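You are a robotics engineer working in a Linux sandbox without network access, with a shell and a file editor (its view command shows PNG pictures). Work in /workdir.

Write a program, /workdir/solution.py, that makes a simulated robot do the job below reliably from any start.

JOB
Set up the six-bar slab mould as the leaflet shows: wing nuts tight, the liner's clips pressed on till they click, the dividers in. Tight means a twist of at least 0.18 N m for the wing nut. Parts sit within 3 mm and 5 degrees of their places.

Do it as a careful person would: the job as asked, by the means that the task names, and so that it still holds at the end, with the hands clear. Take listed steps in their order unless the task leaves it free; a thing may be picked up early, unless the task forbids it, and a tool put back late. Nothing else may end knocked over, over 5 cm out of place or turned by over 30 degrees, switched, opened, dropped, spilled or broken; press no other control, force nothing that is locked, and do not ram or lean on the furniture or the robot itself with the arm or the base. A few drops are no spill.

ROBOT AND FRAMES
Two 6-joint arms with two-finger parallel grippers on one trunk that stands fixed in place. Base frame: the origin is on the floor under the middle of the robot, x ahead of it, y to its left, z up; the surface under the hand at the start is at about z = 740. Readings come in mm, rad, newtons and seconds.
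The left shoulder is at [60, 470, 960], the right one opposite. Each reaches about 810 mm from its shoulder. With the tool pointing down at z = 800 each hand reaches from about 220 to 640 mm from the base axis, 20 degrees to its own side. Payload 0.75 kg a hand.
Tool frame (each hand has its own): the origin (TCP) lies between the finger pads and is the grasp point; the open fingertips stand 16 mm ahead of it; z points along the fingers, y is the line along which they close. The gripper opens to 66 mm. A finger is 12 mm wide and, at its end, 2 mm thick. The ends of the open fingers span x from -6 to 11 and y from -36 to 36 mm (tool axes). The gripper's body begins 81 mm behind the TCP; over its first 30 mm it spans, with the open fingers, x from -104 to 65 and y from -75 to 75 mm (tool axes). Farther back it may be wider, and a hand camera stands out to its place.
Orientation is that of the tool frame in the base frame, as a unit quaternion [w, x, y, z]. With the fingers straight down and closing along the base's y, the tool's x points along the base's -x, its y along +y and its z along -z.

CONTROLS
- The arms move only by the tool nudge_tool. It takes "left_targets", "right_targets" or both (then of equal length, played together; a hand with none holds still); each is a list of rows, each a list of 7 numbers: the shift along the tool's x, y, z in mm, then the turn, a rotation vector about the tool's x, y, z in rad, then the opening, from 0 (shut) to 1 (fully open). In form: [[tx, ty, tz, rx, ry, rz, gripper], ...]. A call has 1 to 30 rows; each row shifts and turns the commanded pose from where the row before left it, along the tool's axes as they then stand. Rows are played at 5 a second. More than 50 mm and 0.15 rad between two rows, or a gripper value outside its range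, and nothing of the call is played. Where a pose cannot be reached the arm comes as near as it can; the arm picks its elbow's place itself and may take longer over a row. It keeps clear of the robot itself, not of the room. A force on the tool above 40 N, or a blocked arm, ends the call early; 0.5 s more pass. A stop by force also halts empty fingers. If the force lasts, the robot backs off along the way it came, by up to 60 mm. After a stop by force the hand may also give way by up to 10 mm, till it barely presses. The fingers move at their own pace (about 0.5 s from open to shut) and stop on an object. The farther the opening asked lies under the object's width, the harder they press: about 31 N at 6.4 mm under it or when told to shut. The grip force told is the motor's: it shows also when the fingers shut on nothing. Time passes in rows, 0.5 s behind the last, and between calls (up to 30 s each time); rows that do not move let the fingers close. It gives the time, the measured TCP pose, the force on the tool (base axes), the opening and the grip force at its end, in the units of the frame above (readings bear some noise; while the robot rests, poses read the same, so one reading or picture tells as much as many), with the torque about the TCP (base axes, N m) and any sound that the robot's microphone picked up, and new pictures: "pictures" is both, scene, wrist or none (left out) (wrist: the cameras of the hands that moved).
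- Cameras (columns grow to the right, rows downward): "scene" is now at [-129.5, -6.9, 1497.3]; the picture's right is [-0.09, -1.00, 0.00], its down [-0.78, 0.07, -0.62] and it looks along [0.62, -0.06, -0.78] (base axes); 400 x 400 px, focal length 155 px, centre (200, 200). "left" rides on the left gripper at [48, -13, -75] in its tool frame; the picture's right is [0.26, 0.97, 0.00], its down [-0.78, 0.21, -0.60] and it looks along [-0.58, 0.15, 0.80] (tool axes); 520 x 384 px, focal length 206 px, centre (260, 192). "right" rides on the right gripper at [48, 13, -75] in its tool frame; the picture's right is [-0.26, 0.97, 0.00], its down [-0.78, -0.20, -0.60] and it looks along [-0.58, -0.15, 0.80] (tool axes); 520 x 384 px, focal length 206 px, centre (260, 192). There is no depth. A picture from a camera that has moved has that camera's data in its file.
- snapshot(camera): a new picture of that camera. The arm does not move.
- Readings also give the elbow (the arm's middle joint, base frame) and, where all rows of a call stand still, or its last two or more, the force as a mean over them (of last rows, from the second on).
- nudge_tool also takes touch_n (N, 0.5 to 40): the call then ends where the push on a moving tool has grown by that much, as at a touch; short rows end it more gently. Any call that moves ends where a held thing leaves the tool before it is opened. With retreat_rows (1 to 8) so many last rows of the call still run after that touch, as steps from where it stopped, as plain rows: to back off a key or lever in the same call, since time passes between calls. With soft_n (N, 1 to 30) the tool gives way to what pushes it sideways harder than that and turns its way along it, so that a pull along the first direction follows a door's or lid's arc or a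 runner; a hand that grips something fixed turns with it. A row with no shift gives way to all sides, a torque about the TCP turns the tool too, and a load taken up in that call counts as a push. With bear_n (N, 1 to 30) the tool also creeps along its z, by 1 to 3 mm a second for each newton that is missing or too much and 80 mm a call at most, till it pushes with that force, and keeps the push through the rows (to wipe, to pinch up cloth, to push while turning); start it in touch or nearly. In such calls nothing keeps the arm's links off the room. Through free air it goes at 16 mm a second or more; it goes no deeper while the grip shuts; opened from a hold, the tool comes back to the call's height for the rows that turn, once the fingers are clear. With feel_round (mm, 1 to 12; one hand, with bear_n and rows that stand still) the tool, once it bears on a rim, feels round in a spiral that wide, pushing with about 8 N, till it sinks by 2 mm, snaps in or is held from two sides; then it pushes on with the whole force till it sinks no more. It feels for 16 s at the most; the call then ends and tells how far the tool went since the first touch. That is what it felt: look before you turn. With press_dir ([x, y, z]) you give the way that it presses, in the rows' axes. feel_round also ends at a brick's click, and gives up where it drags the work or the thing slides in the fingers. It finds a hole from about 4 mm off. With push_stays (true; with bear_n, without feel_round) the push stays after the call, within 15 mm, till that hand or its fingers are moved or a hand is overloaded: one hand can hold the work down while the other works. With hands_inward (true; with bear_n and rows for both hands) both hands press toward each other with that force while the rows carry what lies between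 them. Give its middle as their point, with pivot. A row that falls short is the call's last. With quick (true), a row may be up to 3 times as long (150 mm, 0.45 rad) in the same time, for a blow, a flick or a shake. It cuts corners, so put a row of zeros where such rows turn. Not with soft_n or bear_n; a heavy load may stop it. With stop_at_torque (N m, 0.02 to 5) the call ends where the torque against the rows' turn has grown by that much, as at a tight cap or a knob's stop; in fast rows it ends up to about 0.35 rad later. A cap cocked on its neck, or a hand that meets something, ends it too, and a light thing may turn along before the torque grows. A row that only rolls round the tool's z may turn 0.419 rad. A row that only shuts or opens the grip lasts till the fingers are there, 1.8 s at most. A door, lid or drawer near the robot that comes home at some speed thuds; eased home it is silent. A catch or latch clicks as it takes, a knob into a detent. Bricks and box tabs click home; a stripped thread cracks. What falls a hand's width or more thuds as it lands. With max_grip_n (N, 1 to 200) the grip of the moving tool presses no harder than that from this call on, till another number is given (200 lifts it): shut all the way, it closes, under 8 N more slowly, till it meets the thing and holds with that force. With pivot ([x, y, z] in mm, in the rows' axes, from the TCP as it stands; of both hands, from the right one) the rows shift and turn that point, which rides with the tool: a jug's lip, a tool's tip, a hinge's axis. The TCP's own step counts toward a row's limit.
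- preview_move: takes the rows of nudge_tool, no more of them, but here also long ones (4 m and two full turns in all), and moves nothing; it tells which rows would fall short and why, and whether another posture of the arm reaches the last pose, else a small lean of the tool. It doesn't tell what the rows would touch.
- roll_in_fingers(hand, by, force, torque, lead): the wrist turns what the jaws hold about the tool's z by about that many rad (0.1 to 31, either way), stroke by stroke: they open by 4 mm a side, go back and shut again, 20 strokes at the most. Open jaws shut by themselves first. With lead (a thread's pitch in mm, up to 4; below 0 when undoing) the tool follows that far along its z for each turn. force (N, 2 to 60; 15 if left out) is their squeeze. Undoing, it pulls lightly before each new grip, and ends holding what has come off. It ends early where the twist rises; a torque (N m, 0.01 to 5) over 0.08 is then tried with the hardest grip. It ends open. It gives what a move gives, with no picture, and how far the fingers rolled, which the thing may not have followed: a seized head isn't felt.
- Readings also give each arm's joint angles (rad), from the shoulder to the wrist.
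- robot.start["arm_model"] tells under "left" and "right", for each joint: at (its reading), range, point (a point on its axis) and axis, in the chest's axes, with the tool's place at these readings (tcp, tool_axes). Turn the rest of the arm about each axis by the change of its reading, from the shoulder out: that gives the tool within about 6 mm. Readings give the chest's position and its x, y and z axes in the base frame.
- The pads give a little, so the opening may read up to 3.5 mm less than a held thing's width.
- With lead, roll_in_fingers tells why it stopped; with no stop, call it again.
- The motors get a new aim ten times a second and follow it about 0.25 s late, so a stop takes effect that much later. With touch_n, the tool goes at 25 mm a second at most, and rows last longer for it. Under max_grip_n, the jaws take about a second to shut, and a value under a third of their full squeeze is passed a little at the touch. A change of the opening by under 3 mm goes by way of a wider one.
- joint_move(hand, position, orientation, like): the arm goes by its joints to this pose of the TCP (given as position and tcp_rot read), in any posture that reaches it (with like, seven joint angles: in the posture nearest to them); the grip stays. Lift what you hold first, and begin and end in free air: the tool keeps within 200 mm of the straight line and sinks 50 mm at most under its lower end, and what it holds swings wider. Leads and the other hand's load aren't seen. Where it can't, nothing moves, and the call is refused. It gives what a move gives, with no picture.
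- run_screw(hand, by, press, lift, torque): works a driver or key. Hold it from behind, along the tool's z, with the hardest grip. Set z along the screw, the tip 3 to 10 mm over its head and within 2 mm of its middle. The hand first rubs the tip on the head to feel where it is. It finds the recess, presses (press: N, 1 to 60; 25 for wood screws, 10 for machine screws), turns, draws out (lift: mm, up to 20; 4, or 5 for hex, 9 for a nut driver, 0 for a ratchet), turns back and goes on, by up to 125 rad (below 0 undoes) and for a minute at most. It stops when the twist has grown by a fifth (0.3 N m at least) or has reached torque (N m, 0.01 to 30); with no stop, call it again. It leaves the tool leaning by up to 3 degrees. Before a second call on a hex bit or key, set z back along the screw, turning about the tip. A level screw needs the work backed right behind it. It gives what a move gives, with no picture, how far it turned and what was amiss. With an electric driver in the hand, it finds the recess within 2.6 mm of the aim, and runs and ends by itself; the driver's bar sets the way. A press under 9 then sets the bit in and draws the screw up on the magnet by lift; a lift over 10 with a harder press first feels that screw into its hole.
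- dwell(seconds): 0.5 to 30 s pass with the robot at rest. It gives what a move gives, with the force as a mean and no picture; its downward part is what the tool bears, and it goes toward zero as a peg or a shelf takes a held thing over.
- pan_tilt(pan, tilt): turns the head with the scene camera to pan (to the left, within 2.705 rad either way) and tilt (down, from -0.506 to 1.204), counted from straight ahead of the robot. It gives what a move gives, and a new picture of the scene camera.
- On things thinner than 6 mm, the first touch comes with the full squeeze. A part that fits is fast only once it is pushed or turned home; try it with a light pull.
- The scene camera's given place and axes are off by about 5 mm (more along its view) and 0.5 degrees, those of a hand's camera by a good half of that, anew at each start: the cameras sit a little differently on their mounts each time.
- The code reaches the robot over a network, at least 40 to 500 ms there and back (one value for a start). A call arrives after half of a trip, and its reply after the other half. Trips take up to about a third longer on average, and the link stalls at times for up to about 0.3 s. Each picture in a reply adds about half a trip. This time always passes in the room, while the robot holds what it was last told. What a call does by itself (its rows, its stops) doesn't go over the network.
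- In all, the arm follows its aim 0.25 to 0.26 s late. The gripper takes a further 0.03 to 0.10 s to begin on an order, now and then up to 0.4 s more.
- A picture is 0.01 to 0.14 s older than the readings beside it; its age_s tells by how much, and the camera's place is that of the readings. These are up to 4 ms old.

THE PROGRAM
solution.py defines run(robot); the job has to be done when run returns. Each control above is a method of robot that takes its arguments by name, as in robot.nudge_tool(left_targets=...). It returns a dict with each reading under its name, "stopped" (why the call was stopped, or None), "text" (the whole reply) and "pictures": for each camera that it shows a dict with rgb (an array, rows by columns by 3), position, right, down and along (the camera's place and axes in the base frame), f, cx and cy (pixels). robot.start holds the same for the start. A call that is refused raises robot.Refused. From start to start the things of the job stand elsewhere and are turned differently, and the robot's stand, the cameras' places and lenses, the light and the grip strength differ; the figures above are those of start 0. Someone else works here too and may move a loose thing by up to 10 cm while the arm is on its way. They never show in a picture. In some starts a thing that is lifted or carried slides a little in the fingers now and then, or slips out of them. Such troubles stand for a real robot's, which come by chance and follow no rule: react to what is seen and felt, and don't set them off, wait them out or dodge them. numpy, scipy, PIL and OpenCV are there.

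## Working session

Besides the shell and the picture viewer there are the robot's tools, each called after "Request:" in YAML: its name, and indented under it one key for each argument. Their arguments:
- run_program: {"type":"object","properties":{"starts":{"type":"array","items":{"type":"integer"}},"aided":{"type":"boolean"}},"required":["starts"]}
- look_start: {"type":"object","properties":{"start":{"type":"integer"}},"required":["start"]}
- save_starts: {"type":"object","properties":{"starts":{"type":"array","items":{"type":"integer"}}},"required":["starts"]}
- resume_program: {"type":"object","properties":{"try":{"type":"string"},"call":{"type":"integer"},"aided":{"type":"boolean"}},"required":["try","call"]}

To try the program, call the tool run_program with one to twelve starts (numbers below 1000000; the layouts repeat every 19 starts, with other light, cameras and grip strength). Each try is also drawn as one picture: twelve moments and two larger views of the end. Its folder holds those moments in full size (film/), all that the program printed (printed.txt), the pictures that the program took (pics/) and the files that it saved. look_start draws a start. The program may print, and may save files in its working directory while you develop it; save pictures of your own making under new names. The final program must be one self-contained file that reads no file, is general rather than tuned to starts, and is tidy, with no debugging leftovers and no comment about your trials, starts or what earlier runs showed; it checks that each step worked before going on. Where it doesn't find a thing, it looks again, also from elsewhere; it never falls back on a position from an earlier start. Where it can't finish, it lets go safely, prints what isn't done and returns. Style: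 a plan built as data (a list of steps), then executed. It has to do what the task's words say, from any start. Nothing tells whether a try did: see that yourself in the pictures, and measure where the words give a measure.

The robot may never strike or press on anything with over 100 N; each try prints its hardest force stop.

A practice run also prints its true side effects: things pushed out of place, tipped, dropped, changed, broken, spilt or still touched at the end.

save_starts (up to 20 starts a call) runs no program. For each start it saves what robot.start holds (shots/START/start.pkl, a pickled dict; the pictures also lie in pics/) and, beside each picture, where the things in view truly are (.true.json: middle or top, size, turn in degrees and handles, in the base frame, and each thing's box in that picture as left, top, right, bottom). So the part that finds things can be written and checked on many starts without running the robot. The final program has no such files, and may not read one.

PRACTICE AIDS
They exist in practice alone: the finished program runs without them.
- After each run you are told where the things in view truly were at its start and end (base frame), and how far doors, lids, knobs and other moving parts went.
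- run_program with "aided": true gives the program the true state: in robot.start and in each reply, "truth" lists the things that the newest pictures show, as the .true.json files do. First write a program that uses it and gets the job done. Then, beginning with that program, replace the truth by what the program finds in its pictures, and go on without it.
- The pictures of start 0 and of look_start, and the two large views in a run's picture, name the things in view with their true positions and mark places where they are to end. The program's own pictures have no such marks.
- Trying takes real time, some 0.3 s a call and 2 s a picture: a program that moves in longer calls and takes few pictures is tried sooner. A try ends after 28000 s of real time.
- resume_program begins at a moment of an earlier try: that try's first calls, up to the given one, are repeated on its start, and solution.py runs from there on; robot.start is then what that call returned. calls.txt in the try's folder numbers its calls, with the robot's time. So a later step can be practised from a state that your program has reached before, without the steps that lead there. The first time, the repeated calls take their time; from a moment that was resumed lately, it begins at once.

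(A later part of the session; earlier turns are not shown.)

```bash
cd /workdir && wc -l src/*.py && cat skip.txt && cat build.py && grep -n "suppress" src/*.py
```

```text
    98 src/a_geometry.py
   214 src/b_shapes.py
   233 src/c_vision.py
   130 src/d_arm.py
   242 src/e_world.py
   233 src/f_moves.py
   340 src/g_find.py
   369 src/h_plan.py
   625 src/i_skills.py
    56 src/j_job.py
  2540 total
{None: {'cap': 700, 'give': 1, 'skip': (2, 3, 4, 5, 6, 7, 8, 11, 12, 13, 14, 15, 16, 17, 18, 19, 20, 21)}, 86: {'cap': 700, 'give': 1, 'skip': (2, 3, 4, 5, 6, 7, 8, 9, 10, 13, 14, 15, 16, 17, 18, 19, 20, 21)}, 59: {'cap': 700, 'give': 2, 'skip': (1, 3, 4, 7, 8, 9, 10, 11, 12, 13, 14, 15, 16, 17, 18, 19, 20, 21), 'exp': 1}, 62: {'cap': 700, 'give': 2, 'skip': (1, 3, 4, 7, 8, 9, 10, 11, 12, 13, 14, 15, 16, 17, 18, 19, 20, 21), 'exp': 1}, 63: {'cap': 700, 'give': 2, 'skip': (1, 3, 4, 7, 8, 9, 10, 11, 12, 13, 14, 15, 16, 17, 18, 19, 20, 21), 'exp': 1}, 65: {'cap': 700, 'give': 2, 'skip': (1, 3, 4, 7, 8, 9, 10, 11, 12, 13, 14, 15, 16, 17, 18, 19, 20, 21), 'exp': 1}}import sys,glob
src=''.join(open(f).read() for f in sorted(glob.glob('/workdir/src/*.py')))
open('/workdir/prog.py','w').write(src)
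if len(sys.argv)>1:
    tail='' if sys.argv[1]=='final' else '\n\n'+''.join(open('/workdir/dev/%s.py'%n).read() for n in ('harness','draw','state'))+'\n'+open('/workdir/dev/%s.py'%sys.argv[1]).read()
    open('/workdir/solution.py','w').write(src+tail)
src/a_geometry.py:9:from contextlib import suppress
src/f_moves.py:81:            with suppress(self.robot.Refused):
src/i_skills.py:136:            with suppress(Trouble, self.robot.Refused):
src/i_skills.py:186:                        with suppress(Trouble):
src/i_skills.py:216:            with suppress(Trouble, self.robot.Refused):
src/i_skills.py:218:        with suppress(Trouble, self.robot.Refused):
```

```bash
cd /workdir && cat src/i_skills.py
```

```text
# ---------------------------------------------------------------- handling parts

IN_FINGERS = spread((1.5, 0.3, 1.5), (1.0, 1.5, 0.7))  # of a part just grasped, in the tool's axes
SLIPPED = spread((3.0, 0.1, 3.0), (0.3, 4.0, 0.3))
NUDGED = spread((5, 5, 1), (2, 2, 6))
SETTLING, JAMMED, SLID = spread((1, 1, 1.5), 0.7), spread((0.5, 0.5, 6), (2, 2, 0.5)), spread((0.5, 4, 3), 2)
SEATED, ON_STUD = spread((0.8, 0.8, 0.1), (0.1, 0.1, 0.4)), spread((0.5, 0.5, 0.3), (0.5, 0.5, 10))
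FREE_RUNNING, TIGHT = 0.2, 0.5  # twists in N m as they read, with up to 0.2 of the joints' friction
START_TWIST = 20 * DEGREE
CLIP_SKEWS = [shift(z=17) @ turn(2, yaw * DEGREE) @ turn(0, tilt * DEGREE) @ shift(z=-17)  # they lengthen the arm's reach
              for yaw, tilt in ((0, 0), (3, 3), (-3, -3), (4.5, 6), (-4.5, -6), (5.5, 10), (-5.5, -10))]
PITCH, MAX_STROKES = 1.0, 60
TWIST_OPENING, TWIST_STANDOFF = 50.0, shift(z=-30)


def foot_points(kind, pose):
    """The corners of the face of a part's box that is lowest in this pose, in the part's axes."""
    corners = np.array(list(product(*zip(kind.shape.low, kind.shape.high))))
    return corners[np.argsort(apply(pose, corners)[:, 2])[:4]]


def within_half_turn(angle):
    """The smallest turn that makes a wing nut look as this one does."""
    return (angle + np.pi / 2) % np.pi - np.pi / 2


class Handler(Finder):
    """Takes parts, carries them and lets them go."""

    def __init__(self, robot):
        super().__init__(robot)
        self.shunned = []  # grasps that have failed

    def glide(self, arm, tools, step=20.0, **options):
        return self.play(arm, self.straight(arm, tools, step), **options)

    def go_near(self, arm, tool, standoff, **options):
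        """Travels to a standoff from which the hand can go straight to a tool pose; an idle hand near that makes way."""
        joints, other = arm.solve(tool)[0], self.world.other(arm)
        if not other.held and not self.apart(arm.cloud(joints), cKDTree(other.cloud(other.joints)), 50):
            self.park(other)
        return self.travel(arm, arm.solve(standoff, joints)[0], **options)

    def widest(self, arm, tool, least):
        """The widest opening for which there is room: it gives the camera the best view."""
        terrain = Terrain(self.world)
        return FULL_OPENING if terrain.clearance(apply(tool, arm.shape(FULL_OPENING).skin(5)), 2) > 0 else least

    def line_up(self, part, move):
        """Brings the open fingers before a part, and makes sure by sight that it is there."""
        arm, grasp, sightings = move.arm, move.grasp, part.sightings
        standoff = shift(z=-4 - min(part.kind.shape.radius, 24))
        if not part.holder:
            part.slack = about_middle(part.kind, part.pose, NUDGED)
        for _ in range(2):
            tool = part.pose @ grasp.pose
            self.go_near(arm, tool, tool @ BACK_OFF, grip=self.widest(arm, tool @ BACK_OFF, grasp.opening), look=True)
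            if part.sightings > sightings or part.holder:
                break
            self.circle(part.middle, (150, 200) if part.kind.small else (220, 280), 35, 2)
            note('second look', part.kind.name, part.sightings - sightings)
            if part.sightings == sightings:
                self.world.lose(part)
                raise Trouble('the %s is not where it was' % part.kind.name)
        for _ in range(4):
            self.glide(arm, [part.pose @ grasp.pose @ standoff], grip=grasp.opening, look=True)
            miss = to_vector(inverse(part.pose @ grasp.pose) @ arm.tool())
            if abs(miss[1]) + 8 * norm(miss[3:]) < (grasp.opening - grasp.width) / 2 - 0.8 and abs(miss[0]) < 3:
                break

    def close_on(self, part, move):
        """Shuts the fingers on a part that stands somewhere or is held by the other hand."""
        arm, grasp = move.arm, move.grasp
        self.line_up(part, move)
        part.inspected = bool(part.holder)
        self.glide(arm, [part.pose @ grasp.pose], step=8, push=grasp.push, rest=1)
        miss = to_vector(inverse(arm.tool()) @ part.pose @ grasp.pose)
        if abs(miss[2]) > 6:
            raise Trouble('the fingers do not get round the %s' % part.kind.name)
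        self.play(arm, [None], grip=0, rest=2)
        note('took', part.kind.name, np.degrees([np.arccos(part.pose[2, 2]), np.arcsin(part.pose[2, 0])]).round(), arm.name, 'w', grasp.width, arm.opening, grasp.firm, 'lean', np.degrees(np.arccos(-arm.tool()[2, 2])), miss[:3])
        grasp = min(filter(None, (grasp, grasp.other)), key=lambda grasp: abs(grasp.width - 0.9 - arm.opening))
        if not max(grasp.width - 3.7, grasp.width / 3) < arm.opening < grasp.width + 2:
            self.let_go(arm, move.grasp.opening)
            raise Trouble('the fingers missed the %s' % part.kind.name)
        place = from_vector(miss * (1, 0, 1, 0, 1, 0)) @ inverse(grasp.pose)
        self.world.put(part, arm.tool() @ place, in_part_axes(IN_FINGERS, place), arm)
        arm.grasp, part.inspected, part.slack = grasp, True, in_part_axes(2 * SLIPPED, place)

    def take(self, part, move):
        """Grasps a part and lifts it, or has the other hand let it go."""
        arm, giver = move.arm, part.holder
        self.shunned.append(move.grasp)
        self.close_on(part, move)
        part.refusals = 0
        if giver:
            self.let_go(giver, min(giver.opening + 20, FULL_OPENING))
            self.look(arm)
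        else:
            self.glide(arm, [shift(z=rise) @ arm.tool() for rise in (6, 40)], look=True)
        self.shunned.pop()
        if part.misses:
            note('held not seen', part.kind.name)

    def shove(self, part):
        """Pushes a part that cannot be grasped to where there is more room; tells whether it could."""
        stroke = Planner(self.world, part).shove()
        if stroke:
            arm, tools, push = stroke
            note('shove', part.kind.name, part.middle, push)
            self.go_near(arm, tools[0], shift(z=30) @ tools[0], grip=0, look=True)
            self.glide(arm, tools + [frame(None, 35 * Z - 0.2 * push) @ tools[-1]], step=6)
            self.world.put(part, frame(None, push) @ part.pose, about_middle(part.kind, part.pose, NUDGED))
            self.world.jolt()
            part.inspected = False
        return bool(stroke)

    def withdraw(self, arm):
        """Gets a hand, with what it holds, out from among things."""
        if not arm.held and Terrain(self.world).clearance(arm.cloud(arm.joints, 8), 2) < 10:
            self.let_go(arm, min(max(arm.opening, arm.grip) + 6, FULL_OPENING))
        self.rise(arm)

    def put_away(self, arm):
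        """Sets the held part down on a free spot, to be looked for and grasped anew."""
        part = arm.held
        move = Planner(self.world, part).parking()
        if move:
            self.set_down(move)
            self.world.lose(part)

    def stand_back(self):
        for arm in self.world.arms:
            with suppress(Trouble, self.robot.Refused):
                if arm.held:
                    self.put_away(arm)
                self.park(arm)

    def let_go(self, arm, opening):
        """Opens the fingers and backs away, rising as it does so if something stands behind the hand."""
        self.play(arm, [None], grip=opening, rest=1)
        tool, terrain = arm.tool(), Terrain(self.world)
        ends = [shift(z=rise) @ tool @ shift(z=-back) for back, rise in ((45, 0), (35, 12), (28, 25))]
        end = max(ends, key=lambda end: min(terrain.hand_clearance(arm, end, opening, 2), 5))
        self.glide(arm, [tool @ shift(z=-8), end])

    def release(self, arm, covariance):
        """Takes the strain off the held part, opens the fingers and backs away."""
        part = arm.held
        self.play(arm, [arm.joints], push=6 * (part.kind is CLIP and self.clicked), rest=1)
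        self.world.put(part, part.pose, covariance)
        self.let_go(arm, min(arm.opening + 10, FULL_OPENING))

    def set_down(self, move):
        arm, part = move.arm, move.arm.held
        tool = move.pose @ inverse(part.place)
        self.go_near(arm, tool, shift(z=35) @ tool, look=True)
        tool = move.pose @ inverse(part.place)
        self.glide(arm, [shift(z=8) @ tool, shift(z=-1.5) @ tool], step=8, rest=1)
        self.release(arm, spread((1.5, 1.5, 0.3), (0.5, 0.5, 3)))
        part.place, part.inspected = come_to_rest(part.pose), False

    def hand_over(self, part, move):
        giver = part.holder
        tool = move.pose @ inverse(part.place)
        self.go_near(giver, tool, tool, look=True)
        self.take(part, move)

    def watch(self, arm, target, later):
        """Brings the other hand's camera to see a point from the side, clear of this arm's `later` tool poses."""
        other, terrain = self.world.other(arm), Terrain(self.world)
        joints, cost, directions = self.viewpoints(other, target, (170, 220, 270, 320))
        distances = norm(other.tool(joints)[:, :3, 3] - target)
        cost += 4 * np.abs(directions @ unit(arm.camera()[:3, 3] - target)) + 3 * directions[:, 2] + distances / 40
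        body = cKDTree(arm.cloud(np.array([arm.joints] + self.straight(arm, later, 30))).reshape(-1, 3))
        hand = cKDTree(apply(arm.tool(), arm.shape().skin(12)))
        for index in np.argsort(cost)[:1200]:
            sight = target + np.outer(np.arange(30, 160, 10), directions[index])
            if terrain.clearance(sight, 0) > 0 and self.apart(sight, hand, 18):
                cloud = other.cloud(joints[index], 12, FULL_OPENING)
                if terrain.clearance(cloud, 2) > 12 and self.apart(cloud, body, 45):
                    stops = self.route(other, joints[index])
                    if stops:
                        with suppress(Trouble):
                            self.follow(other, stops, grip=FULL_OPENING, look=True)
                            return other
        return None


class Fitter(Handler):
    """Fits parts into the mould. The methods that carry out a step return its part."""

    def __init__(self, robot):
        super().__init__(robot)
        self.eyes = []  # the hands whose cameras are on the work, its holder first
        self.begin()

    def begin(self):
        """Starts afresh from where the pictures so far put the board."""
        self.world = World(self.robot.start, find_board(self.pictures))
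        self.world.read(self.reply)
        self.base = self.guide = self.world.add(BASE, shift(BASE_X), spread((0.7, 0.7, 0.05), (0.02, 0.02, 0.3)))
        self.base.goal, self.base.seated = np.eye(4), True

    def mould(self):
        """The pose of the base, as the part has it that guides the present one."""
        return settled(self.guide.pose @ inverse(self.guide.goal), 0.0)

    def recover(self, anew):
        """After a trouble: frees the hands, puts away what they hold if so told, and looks for what is missing."""
        self.world.jolt()
        self.eyes = []
        for arm in 2 * self.world.arms:
            with suppress(Trouble, self.robot.Refused):
                self.withdraw(arm)
        with suppress(Trouble, self.robot.Refused):
            for arm in self.world.arms:
                if arm.held and (not arm.grasp or anew and arm.held.kind not in (LONG_DIVIDER, SHORT_DIVIDER)):
                    self.shunned.append(arm.grasp)
                    self.put_away(arm)
            while self.world.missing:
                part = self.world.missing[-1]
                in_seat = [] if part.goal is None else [shift(z=height) @ self.mould() @ part.goal for height in (0, 7)]
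                self.seek(part, in_seat + [part.pose])
                self.world.missing.pop()

    def find_parts(self, _):
        for arm in self.world.arms:
            self.park(arm)
        self.pictures.append(self.robot.snapshot(camera='scene')['pictures']['scene'])
        self.begin()
        note('board', inverse(self.world.arms[0].base @ inverse(self.world.arms[0].shoulder))[:2, 3] - BOARDS[layout()])
        self.explore()

    def seat_of(self, step):
        *origin, yaw = step.place
        place = self.mould() @ shift(*origin)
        if yaw is None:
            return Seat([place @ turn(2, angle * DEGREE) for angle in range(0, 360, 15)], step.entry, step.early, START_TWIST)
        skews = CLIP_SKEWS if step.kind is CLIP else [np.eye(4)]
        return Seat([place @ skew @ turn(2, yaw * DEGREE) @ twin for skew in skews for twin in step.kind.twins], step.entry, step.early)

    def loose(self, step):
        return [part for part in self.world.parts if part.kind is step.kind and not part.seated]

    def bring(self, step):
        """Gets a part for a step into a hand that can seat it; returns that hand's move."""
        for _ in range(15):
            held = [arm.held for arm in self.world.arms if arm.held]
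            seat = apply(self.seat_of(step).goals[0], step.kind.shape.centre)
            stuck = [part for part in self.loose(step) if norm(part.middle - seat) < 40]
            parts = held or stuck or self.loose(step)
            ways = [(Planner(self.world, part, self.shunned).way(self.seat_of(step)), part) for part in parts]
            way, part = min(ways, key=lambda way: way[0][0] if way[0] else 1e3 + way[1].inspected, default=(None, None))
            if part and part.kind.small and not part.inspected:
                self.inspect(part)
            elif not way:
                if part and not held and self.shove(part):
                    continue
                if not held:
                    self.explore()
                raise Trouble('no %s can be brought to its place' % step.kind.name)
            else:
                _, take, stop, placing = way
                if not part.holder:
                    self.take(part, take)
                    if stuck:
                        self.withdraw(take.arm)
                elif not stop:
                    return placing
                elif stop.arm is part.holder:
                    self.set_down(stop)
                else:
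                    self.hand_over(part, stop)
        raise Trouble('the %s does not get into the right hand' % step.kind.name)

    def misfit(self, part):
        """How far each corner of a part's foot is from its place."""
        goal = self.mould() @ part.goal
        points = foot_points(part.kind, goal)
        return apply(part.pose, points) - apply(goal, points)

    def over_goal(self, arm, height):
        """The tool pose that holds the part `height` above its place."""
        return shift(z=height) @ self.mould() @ arm.held.goal @ inverse(arm.held.place)

    def align(self, height, tolerance):
        """Brings the held part to a height over its place, by sight."""
        arm = self.eyes[0]
        for _ in range(3):
            self.glide(arm, [self.over_goal(arm, height)], look=True)
            for watcher in self.eyes[1:]:
                self.look(watcher)
            misfit = self.misfit(arm.held) - height * Z
            if np.abs(misfit[:, :2]).max() < tolerance:
< truncated lines 298-368 >
....press(spot)
        if move is None:
            raise Trouble('no hand can press on the %s' % part.kind.name)
        arm, proud = move.arm, max(self.misfit(part)[:, 2].max(), 0)
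        self.go_near(arm, move.tool, shift(z=proud + 25 + 55 * (part.kind is LINER)) @ move.tool, grip=0, look=True)
        self.glide(arm, [shift(z=proud + 3) @ move.tool, move.tool], step=5)
        self.play(arm, [arm.solve(move.tool, arm.joints)[0]] * 3, push=np.linspace(0, force, 4)[1:], rest=2)
        self.glide(arm, [shift(z=12) @ move.tool, shift(z=40 + 40 * (part.kind is LINER)) @ move.tool])
        self.play(arm, [None], grip=FULL_OPENING)
        self.eyes = [arm]

    def leave(self, part):
        """Lets a part go in its seat, and presses on it till it is all the way down and, if it is a clip, has clicked."""
        if part.holder:
            self.release(part.holder, SETTLING)
        for force in (12, 22, 32, None):
            proud = self.height_of(part)
            if np.isinf(proud):
                self.world.lose(part)
                raise Trouble('the %s is not in its place' % part.kind.name)
            if self.clicked if part.kind is CLIP else proud < 2.2:
                self.world.put(part, self.mould() @ part.goal, about_middle(part.kind, part.pose, SEATED))
                part.seated, self.clicked = True, False
                self.world.jolt()
                return part
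            if force:
                self.press_down(part, force)
        part.refusals += 1
        raise Trouble('the %s does not go all the way down' % part.kind.name)

    def in_seat(self, step):
        """The part that is in the seat of this step without being home, if there is one and pressing may yet help."""
        leeway, patience = ((5, 25), 2) if step.kind is CLIP else (5, 1)
        for part, goal in product(self.loose(step), self.seat_of(step).goals[:len(step.kind.twins)]):
            misfit = apply(part.pose, part.kind.shape.points) - apply(goal, part.kind.shape.points)
            if not part.holder and part.refusals < patience and (np.abs(misfit[:, :2]) < leeway).all() and (
                    misfit[:, 2].min() < step.entry - 6):
                part.goal = inverse(self.mould()) @ goal
                return part
        return None

    def insert(self, step):
        self.guide = next((part for part in self.world.parts if part.seated and part.kind is step.guide), self.base)
        part = self.in_seat(step)
        if not part:
            move = self.bring(step)
            arm, part, caught = move.arm, move.arm.held, max(step.entry - 22, move.early)
            self.enter(step, move)
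            self.glide(arm, [self.over_goal(arm, caught)], step=5, rest=1)
            if self.depth(part) > (caught + step.entry) / 2:
                raise Trouble('the %s sticks in the mouth of its seat' % part.kind.name)
            self.glide(arm, [self.over_goal(arm, move.early - 1)], step=8, rest=1)
            note('down', self.misfit(part)[[0, 3]])
        return self.leave(part)

    def clip_on(self, step):
        self.guide, seat = self.base, self.seat_of(step)
        clip = self.in_seat(step)
        if clip and self.clicked:
            return self.leave(clip)
        if clip:
            self.take_hold(clip, seat)
        else:
            move = self.bring(step)
            clip = move.arm.held
            self.enter(step, move)
        self.snap_on(clip.holder)
        clip.goal = min((inverse(self.mould()) @ goal for goal in seat.goals[:2]), key=lambda goal: np.abs(goal - clip.goal).sum())
        return self.leave(clip)

    def take_hold(self, clip, seat):
        """Grasps a clip that is on the wall already."""
        moves = Planner(self.world, clip, self.shunned).placings(seat, self.world.arms, grasps_of(CLIP))
        moves = cheapest([move for move in moves if move.pose[1, 0] * clip.pose[1, 0] > 0])
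        if not moves:
            clip.refusals += 1
            raise Trouble('no hand can take hold of the clip')
        grasp = Grasp(inverse(self.mould() @ clip.goal) @ moves[0].tool, moves[0].grasp.width, 0)
        self.close_on(clip, Move(moves[0].arm, grasp, clip.pose, 0))
        self.eyes = [clip.holder]

    def snap_on(self, arm):
        """Presses the held clip down; till it clicks it is slid to and fro along the wall, and pressed again."""
        def offset():
            return (arm.held.middle - apply(self.mould() @ arm.held.goal, CLIP.shape.centre))[1]
        for force in (9, 16):
            if not self.clicked:
                self.glide(arm, [self.over_goal(arm, 0)], step=4, push=force, rest=2)
                note('press', force, offset(), self.misfit(arm.held)[[0, 3]], self.clicked, truth_of(ROBOT, CLIP, arm.held.middle))
        askew = arm.held.goal[2, 2] < 0.998  # so it cannot click before it is let go
        for target in [(0, 1.5, -1.5)[arm.held.refusals % 3]] if askew else -np.sign(offset()) * np.array([3, -3, 5.5, -5.5, 0]):
            side, lead = np.sign(target - offset()), 2.5
            while not self.clicked and side * (target - offset()) > 0.7 and lead < 14:
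                before = offset()
                self.glide(arm, [shift(y=before + side * lead) @ self.over_goal(arm, 0)], rest=1)
                self.play(arm, [arm.joints], push=14, rest=2)
                lead += 2 * (side * (offset() - before) < 1)
                note('slide', float(target), lead, offset(), self.clicked, truth_of(ROBOT, CLIP, arm.held.middle))

    def on_stud(self, step):
        """The nut that sits on the stud of this step already, if one does."""
        for nut in self.loose(step):
            x, y, height = apply(inverse(self.mould()), nut.pose[:3, 3]) - step.place[:3]
            if not nut.holder and np.hypot(x, y) < 2.5 and height < step.entry + 1 and nut.pose[2, 2] > 0.98:
                nut.goal, nut.seated = shift(*step.place[:3]), True
                return nut
        return None

    def start_nut(self, step):
        """Turns a nut on the tip of its stud, till a light pull shows that the thread has caught."""
        self.guide = self.base
        nut = self.on_stud(step)
        if nut:
            return nut
        move = self.bring(step)
        arm, nut = move.arm, move.arm.held
        self.approach(step, move)
        first, last = (nut.goal @ turn(2, s * START_TWIST) for s in BOTH)
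        for attempt in range(5):
            if attempt == 1:
                self.second_eye(step, move)
            nut.goal = first
            self.align(step.entry + 3, 0.9)
            self.glide(arm, [self.over_goal(arm, step.entry - 1)], step=2, rest=1)
            nut.goal = last
            self.glide(arm, [self.over_goal(arm, step.entry - 1)], push=6, rest=1)
            pressed = nut.middle[2]
            self.glide(arm, [self.over_goal(arm, step.entry + 5)], step=2, push=-2.5, rest=1)
            note('pull', nut.middle[2] - pressed, pressed, self.misfit(nut).mean(0))
            if nut.middle[2] - pressed < 4 and norm(self.misfit(nut).mean(0)[:2]) < 3:
                self.glide(arm, [self.over_goal(arm, step.entry - 1)], step=4)
                self.release(arm, ON_STUD)
                nut.place, nut.seated = shift(z=step.entry - 2) @ self.mould() @ nut.goal, True
                return nut
            self.world.loosen(nut, in_part_axes(SLIPPED, nut.place))
        raise Trouble('the thread of the wing nut does not catch')

    def fit_nut(self, nut, views):
        """The best fit of a nut on its stud."""
        seat, others = self.mould() @ nut.goal, self.world.things([nut])
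        fits = [fit_shape(views, NUT.shape, shift(z=height) @ seat @ turn(2, yaw * DEGREE), spread((1, 1, 2), (1, 1, 12)), others)
                for yaw in range(0, 180, 30) for height in (1, 5)]
        fit = max(filter(None, fits), key=lambda fit: fit.share, default=None)
        note('nut', fit and fit.share * 100, fit and fit.count, fit and fit.pose[:3, 3] - seat[:3, 3], fit and heading(fit.pose) / DEGREE, truth_of(ROBOT, NUT, nut.middle))
        return fit

    def see_nut(self, nut):
        """Finds from several sides how a nut sits on its stud; returns its pose."""
        views = []
        for slant in (55, 30):
            views += self.circle(nut.middle, (130, 170), slant, 2)
            fit = self.fit_nut(nut, views)
            if fit and fit.share > 0.58:
                return fit.pose
        self.world.lose(nut)
        raise Trouble('the wing nut does not show on its stud')

    def face_nut(self, nut, height, gently, whim):
        """Brings open fingers before a nut on its stud, and sees how far it lags behind where it was left.
        Returns the move, the postures that do it up from there and the lag."""
        lag = 0.0
        for seen in (False, True):
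            move, count = Planner(self.world, nut).twist(gently, whim)
            if move is None:
                raise Trouble('no hand can turn the wing nut')
            self.park(self.world.other(move.arm))
            view = self.go_near(move.arm, move.tool, move.tool @ TWIST_STANDOFF, grip=FULL_OPENING, look=True)
            fit, expected = None if seen else self.fit_nut(nut, [view]), heading(move.pose)
            agrees = seen or fit and fit.share > 0.5 and abs(within_half_turn(heading(fit.pose) - expected)) < 8 * DEGREE
            if not agrees:
                lag = within_half_turn(heading(fit.pose if fit and fit.share > 0.6 else self.see_nut(nut)) - expected)
                note('lag', lag / DEGREE)
            place = shift(*apply(self.mould(), nut.goal[:3, 3]) + max(height, 0) * Z)
            self.world.put(nut, place @ turn(2, expected if agrees else expected + lag), ON_STUD)
            if agrees:
                tools = nut.pose @ turn(2, -TWIST_STEP * np.arange(count)) @ move.grasp.pose
                return move, np.array(self.straight(move.arm, tools)[-count:]), lag

    def turn_nut(self, arm, path, **options):
        """Runs through postures with the fingers shut on a nut; tells whether nothing has stopped the hand."""
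        try:
            self.play(arm, path, **options)
        except Trouble as trouble:
            if not re.search('torque grew|left the tool', str(trouble)):
                raise
        note('turn', len(path), self.reply[arm.name + '_ft_torque'], self.reply[arm.name + '_force'], arm.opening, (arm.tool() - arm.tool(path[-1]))[:3, 3])
        return not self.reply['stopped']

    def wring(self, arm, path):
        """Turns on in small steps while the nut resists; tells whether the twist has become that of a tight nut."""
        for count, joints in enumerate(path[min(effort(path - arm.joints).argmin() + 1, len(path) - 1):][:12]):
            self.turn_nut(arm, [joints], rest=2)
            if arm.twist > TIGHT or count > 2 and arm.twist < FREE_RUNNING:
                break
        return arm.twist > TIGHT

    def stroke(self, nut, move, path, height):
        """Pinches a nut on its stud, does it up along a path and lets go; returns the angle and whether it felt tight."""
        arm, grasp, angle, strained = move.arm, move.grasp, 0.0, False
        way_in = self.straight(arm, [nut.pose @ grasp.pose], 10)
        self.play(arm, way_in + [None] * 3, grip=[TWIST_OPENING] * (len(way_in) + 1) + [0, 0])
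        note('stroke', arm.name, float(height), grasp.width, grasp.firm, arm.opening, 'lean', np.degrees(np.arccos(-arm.tool()[2, 2])), len(path) * 5 - 5, to_vector(inverse(arm.tool()) @ nut.pose @ grasp.pose)[:3], truth_of(ROBOT, NUT, nut.middle))
        if -5 < arm.opening - grasp.width < (4 if grasp.firm else 0):
            fast = int(np.clip((height - 0.5) / PITCH * 2 * np.pi / TWIST_STEP, 0, len(path) - 1))
            rows = np.r_[np.arange(fast, 0, -3)[::-1], np.arange(fast + 1, len(path))].astype(int)
            if not self.turn_nut(arm, path[rows], stop_at_torque=0.25) or arm.twist > FREE_RUNNING:
                strained = self.wring(arm, path)
            angle = TWIST_STEP * effort(path - arm.joints).argmin()
            nut.place = nut.place @ turn(2, -angle)
        self.turn_nut(arm, [arm.joints, None], grip=[0, TWIST_OPENING])
        self.glide(arm, [arm.tool() @ TWIST_STANDOFF], grip=TWIST_OPENING)
        self.world.jolt()
        return angle, strained

    def tighten(self, step):
        """Does a nut up stroke by stroke till it is down and tight. A hand that stands upright feels that in the twist.
        One that leans far out needs more signs: a high twist, or the nut staying behind while the hardest pinch
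        slips round it. It takes four such signs, or two and a further twentieth of a turn."""
        self.guide, seat = self.base, apply(self.base.pose, step.place[:3])
        nut = min((part for part in self.world.parts if part.kind is NUT and part.seated), key=lambda part: norm(part.middle - seat))
        height, angle, strained, misses, signs = nut.pose[2, 3] - seat[2], 0.0, False, 0, []
        for _ in range(MAX_STROKES):
            move, path, lag = self.face_nut(nut, height, height < 0.7 * PITCH or bool(signs), min(misses, 3))
            height += PITCH * lag / (2 * np.pi)
            signs = [then for then in signs if abs(then - height) < PITCH / 5]
            if strained or 0 < 0.7 * angle < lag < angle + 8 * DEGREE:
                signs.append(height)
            note('signs', len(signs))
            if len(signs) > 3 or len(signs) > 1 and signs[0] - height > PITCH / 20:
                break
            angle, strained = self.stroke(nut, move, path, height)
            height, misses = height - PITCH * angle / (2 * np.pi), 0 if angle else misses + 1
            if strained and move.tool[2, 2] < -0.9:
                break
        else:
            raise Trouble('the wing nut does not get tight')
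        pose = self.see_nut(nut)
        self.world.put(nut, settled(pose, np.clip(pose[2, 3], seat[2], seat[2] + 6)), ON_STUD)
        if pose[2, 3] > seat[2] + 3:
            raise Trouble('the wing nut is not down yet')
        return nut

    def review(self, _):
        """Looks at the finished mould: every part has to show in its place."""
        sightings = {part: part.sightings for part in self.world.parts if part.seated}
        self.circle(self.base.middle, (230, 280), 25, 3)
        for part, before in sightings.items():
            if part.sightings == before:
                self.circle(part.middle, (140, 180), 35, 3)
            note('review', part.kind.name, part.sightings - before, np.abs(self.misfit(part)).max(0), part.misses, truth_of(ROBOT, part.kind, part.middle))
            if part.sightings == before and part is not self.base:
                self.world.lose(part)
                raise Trouble('the %s does not show in its place' % part.kind.name)
            if part.kind is CLIP and self.clicks < STOCK[CLIP]:
                self.press_down(part, 22)
                self.clicked = False
        if self.clicks < STOCK[CLIP]:
            raise Trouble('a clip has come off')
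```

```bash
cd /workdir && nproc && free -g | head -2 && sed -n 295,372p src/i_skills.py && cat src/j_job.py dev/full.py
```

```text
2
               total        used        free      shared  buff/cache   available
Mem:               3           0           3           0           0           3
                self.look(watcher)
            misfit = self.misfit(arm.held) - height * Z
            if np.abs(misfit[:, :2]).max() < tolerance:
                break
        note('align', misfit.mean(0), np.abs(misfit).max(0), arm.held.misses)

    def stir(self, arm, height, radius):
        """Rubs the held part round on what bears it, so that it drops into its seat."""
        part, phases = arm.held, np.arange(1, 23) * 0.85
        swing = np.minimum(radius / part.kind.shape.radius, 2 * DEGREE)
        goal, tools = shift(z=height) @ self.mould() @ part.goal, []
        for size, phase in zip(np.minimum(0.4 + phases / 12, 1), phases):
            tools.append(shift(*size * radius * np.array([np.cos(phase), np.sin(phase)])) @ goal
                         @ turn(2, size * swing * np.sin(0.62 * phase)) @ inverse(part.place))
        self.glide(arm, tools + [self.over_goal(arm, height)], rest=1)

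    def depth(self, part):
        """How high the highest corner of the held part's foot is over its place, by sight."""
        self.world.loosen(part, in_part_axes(SLIPPED / 4, part.place))
        for eye in self.eyes:
            self.look(eye)
        note('depth', self.misfit(part)[[0, 3]], part.misses)
        return self.misfit(part)[:, 2].max()

    def approach(self, step, move):
        """Carries the held part over its place."""
        arm, part = move.arm, move.arm.held
        note('approach', arm.name, 'early', move.early, 'lean', np.degrees(np.arccos(-move.tool[2, 2])), 'cost', move.cost)
        part.goal, self.eyes = inverse(self.mould()) @ move.pose, [arm]
        self.world.loosen(part, in_part_axes(SLIPPED / 4, part.place))
        self.go_near(arm, self.over_goal(arm, move.early), self.over_goal(arm, step.entry + 20), look=True)

    def second_eye(self, step, move):
        """Has the other hand watch the held part go in, if there is room for it."""
        lowest = self.over_goal(move.arm, move.early)
        target = apply(move.pose, foot_points(step.kind, move.pose)).mean(0) + step.entry * Z
        self.eyes[1:] = filter(None, [self.watch(move.arm, target, [lowest, lowest @ BACK_OFF])])
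        note('watcher', len(self.eyes))

    def enter(self, step, move):
        """Lowers the held part into the mouth of its seat."""
        arm, dip = move.arm, 9 if step.kind is CLIP else 7
        self.approach(step, move)
        for attempt in range(5):
            if attempt == (0 if step.kind in PLATES else 1):
                self.second_eye(step, move)
            self.align(step.entry + 4, 1.0 if step.kind is CLIP else 1.2)
            self.glide(arm, [self.over_goal(arm, step.entry - dip)], step=3, rest=1)
            if self.depth(arm.held) < step.entry - dip / 2:
                return
            self.stir(arm, step.entry - dip, 2.0)
            if self.depth(arm.held) < step.entry - dip / 2:
                return
        raise Trouble('the %s does not go in' % step.kind.name)

    def height_of(self, part):
        """How far a part that was left in its seat stands proud of it, by sight; infinite if it is not there."""
        self.world.put(part, self.mould() @ part.goal, about_middle(part.kind, self.mould() @ part.goal, SETTLING))
        part.slack = about_middle(part.kind, part.pose, SLID if part.kind is CLIP else JAMMED)
        sightings = part.sightings
        for eye in self.eyes:
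            self.look(eye)
        if part.sightings == sightings:
            self.circle(part.middle, (200, 250), 35, 2)
        note('left at', self.misfit(part)[[0, 3]], part.misses, truth_of(ROBOT, part.kind, part.middle))
        part.slack = None
        return np.inf if part.sightings == sightings else np.abs(self.misfit(part)[:, 2]).max()

    def press_down(self, part, force):
        """Presses on the higher end of a part with the tips of shut fingers."""
        shape, goal = part.kind.shape, self.mould() @ part.goal
        top = goal[2, 3] + LINER_FLOOR if part.kind is LINER else apply(goal, shape.points)[:, 2].max()
        spot = settled(goal, top) @ shift(np.clip(20 * part.pose[2, 0], -0.5, 0.5) * shape.high[0])
        move = Planner(self.world, part).press(spot)
        if move is None:
            raise Trouble('no hand can press on the %s' % part.kind.name)
        arm, proud = move.arm, max(self.misfit(part)[:, 2].max(), 0)
        self.go_near(arm, move.tool, shift(z=proud + 25 + 55 * (part.kind is LINER)) @ move.tool, grip=0, look=True)


# ---------------------------------------------------------------- the job

@dataclass(eq=False)
class Step:
    """Something to do. For a part it tells the place on the base: x, y, z and turn; see Seat for `entry` and `early`."""
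    name: str
    action: callable
    kind: Kind = None
    place: tuple = None
    entry: float = 0.0
    early: float = 0.0
    guide: Kind = None  # the seated part that it goes into, if that has play on the base


FAR, NEAR, LEFT, RIGHT = 1, -1, 1, -1
CORNERS = {'near left': (NEAR, LEFT), 'near right': (NEAR, RIGHT), 'far left': (FAR, LEFT), 'far right': (FAR, RIGHT)}
CLIP_X, CLIP_Y, DIVIDER_FOOT = 71.5, 62.0, BASE_TOP + LINER_FLOOR
ATTEMPTS = 8

PLAN = [
    Step('find the parts', Fitter.find_parts),
    Step('put on the far long wall', Fitter.insert, LONG_WALL, (FAR * STUD_X, 0, BASE_TOP, 90), 70, 55),
    Step('put on the near long wall', Fitter.insert, LONG_WALL, (NEAR * STUD_X, 0, BASE_TOP, -90), 70, 55),
    Step('put in the right end wall', Fitter.insert, END_WALL, (0, RIGHT * GROOVE_Y, BASE_TOP, 0), 62, 30),
    Step('put in the left end wall', Fitter.insert, END_WALL, (0, LEFT * GROOVE_Y, BASE_TOP, 0), 62, 30),
    *[Step('%s the %s wing nut' % (verb, corner), action, NUT, (x * STUD_X, y * STUD_Y, WALL_TOP, None), 8, 7)
      for corner, (x, y) in CORNERS.items() for verb, action in (('start', Fitter.start_nut), ('tighten', Fitter.tighten))],
    Step('put in the liner', Fitter.insert, LINER, (0, 0, BASE_TOP, 90), 62, 35),
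    *[Step('press on the %s clip' % corner, Fitter.clip_on, CLIP, (x * CLIP_X, y * CLIP_Y, WALL_TOP - 15.5, 90), 15.5)
      for corner, (x, y) in reversed(CORNERS.items())],
    Step('put in the long divider', Fitter.insert, LONG_DIVIDER, (0, 0, DIVIDER_FOOT, 90), 58, 20, LINER),
    Step('put in the left short divider', Fitter.insert, SHORT_DIVIDER, (0, LEFT * 30, DIVIDER_FOOT, 0), 58, 20, LONG_DIVIDER),
    Step('put in the right short divider', Fitter.insert, SHORT_DIVIDER, (0, RIGHT * 30, DIVIDER_FOOT, 0), 58, 20, LONG_DIVIDER),
    Step('check the mould', Fitter.review),
]


def run(robot):
    fitter = Fitter(robot)
    results, attempts = {}, Counter()

    def undone():
        return [step for step in PLAN if step not in results or results[step] and not results[step].seated]

    while undone() and attempts[undone()[0]] < ATTEMPTS:
        step = undone()[0]
        attempts[step] += 1
        try:
            results[step] = step.action(fitter, step)
        except (Trouble, robot.Refused, ValueError) as trouble:
            print('%s: %s' % (step.name, trouble))
            fitter.recover(anew=attempts[step] % 2 == 0)
    fitter.stand_back()
    print('Not done: %s.' % ', '.join(step.name for step in undone()) if undone() else 'The mould is set up.')
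_run = run
def print(*a):
    say('TROUBLE' if ': ' in a[0] and not a[0].startswith('Not') else 'END', *a)
    if not ': ' in a[0] or a[0].startswith('Not'): sys.stdout.write('%s t=%.0f troubles=%d\n' % (a[0][:150], ROBOT.time, TR[0]))
    else: TR[0] += 1
TR = [0]
class Cut(BaseException): pass
CONF = eval(open('/workdir/skip.txt').read())
def run(robot):
    global ROBOT
    ROBOT = robot = Rec(robot); spy(); conf = CONF.get(startno(), CONF.get(None, {})); drops = dict(conf.get('drop', {})); now = [None]
    def wrap(f, i):
        def g(fitter, step):
            now[0] = i
            say('STEP', step.name, '[%d %.0fs cpu %.0f mem %d]' % (robot.calls, robot.time, time.process_time(), __import__('resource').getrusage(0).ru_maxrss // 1000))
            with open('state_%03d.pkl' % robot.calls, 'wb') as o: P(o).dump((fitter.world, robot.calls, step.name, {}))
            TRIED[step] += 1
            if robot.time > conf.get('cap', 1900): raise Cut
            if TRIED[step] > conf.get('give', 4) or step in DEAD:
                if step.name.startswith('start'): DEAD.append(PLAN[PLAN.index(step) + 1])
                say('GIVEN UP', step.name); sys.stdout.write('gave up %s\n' % step.name)
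                if not step.name.startswith(conf.get('pass', ('tighten', 'press'))): raise Cut
                fitter.stand_back(); return None
            try: return f(fitter, step)
            except ValueError: say(traceback.format_exc()); raise
        return g
    fo = Mover.follow
    def follow(s, arm, stops, **k):
        if arm.held and drops.get(now[0]) is not None and effort(stops[-1] - stops[0]) > 100:
            path = along(stops, 50, 18); share = drops.pop(now[0]); s.play(arm, path[:int(len(path) * share) + 1])
            say('DROP', arm.held.kind.name, arm.held.middle); s.play(arm, [None], grip=min(arm.opening + 8, 66), rest=1); s.play(arm, [None], grip=0, rest=2)
        return fo(s, arm, stops, **k)
    Mover.follow = follow
    for i, step in enumerate(PLAN): step.action = wrap(step.action, i)
    PLAN[:] = [s for i, s in enumerate(PLAN) if i not in conf.get('skip', ())]
    try: _run(robot)
    except Cut: sys.stdout.write('cut t=%.0f\n' % robot.time)
    except Exception: say(traceback.format_exc()); sys.stdout.write('crashed\n')
TRIED, DEAD = Counter(), []
```

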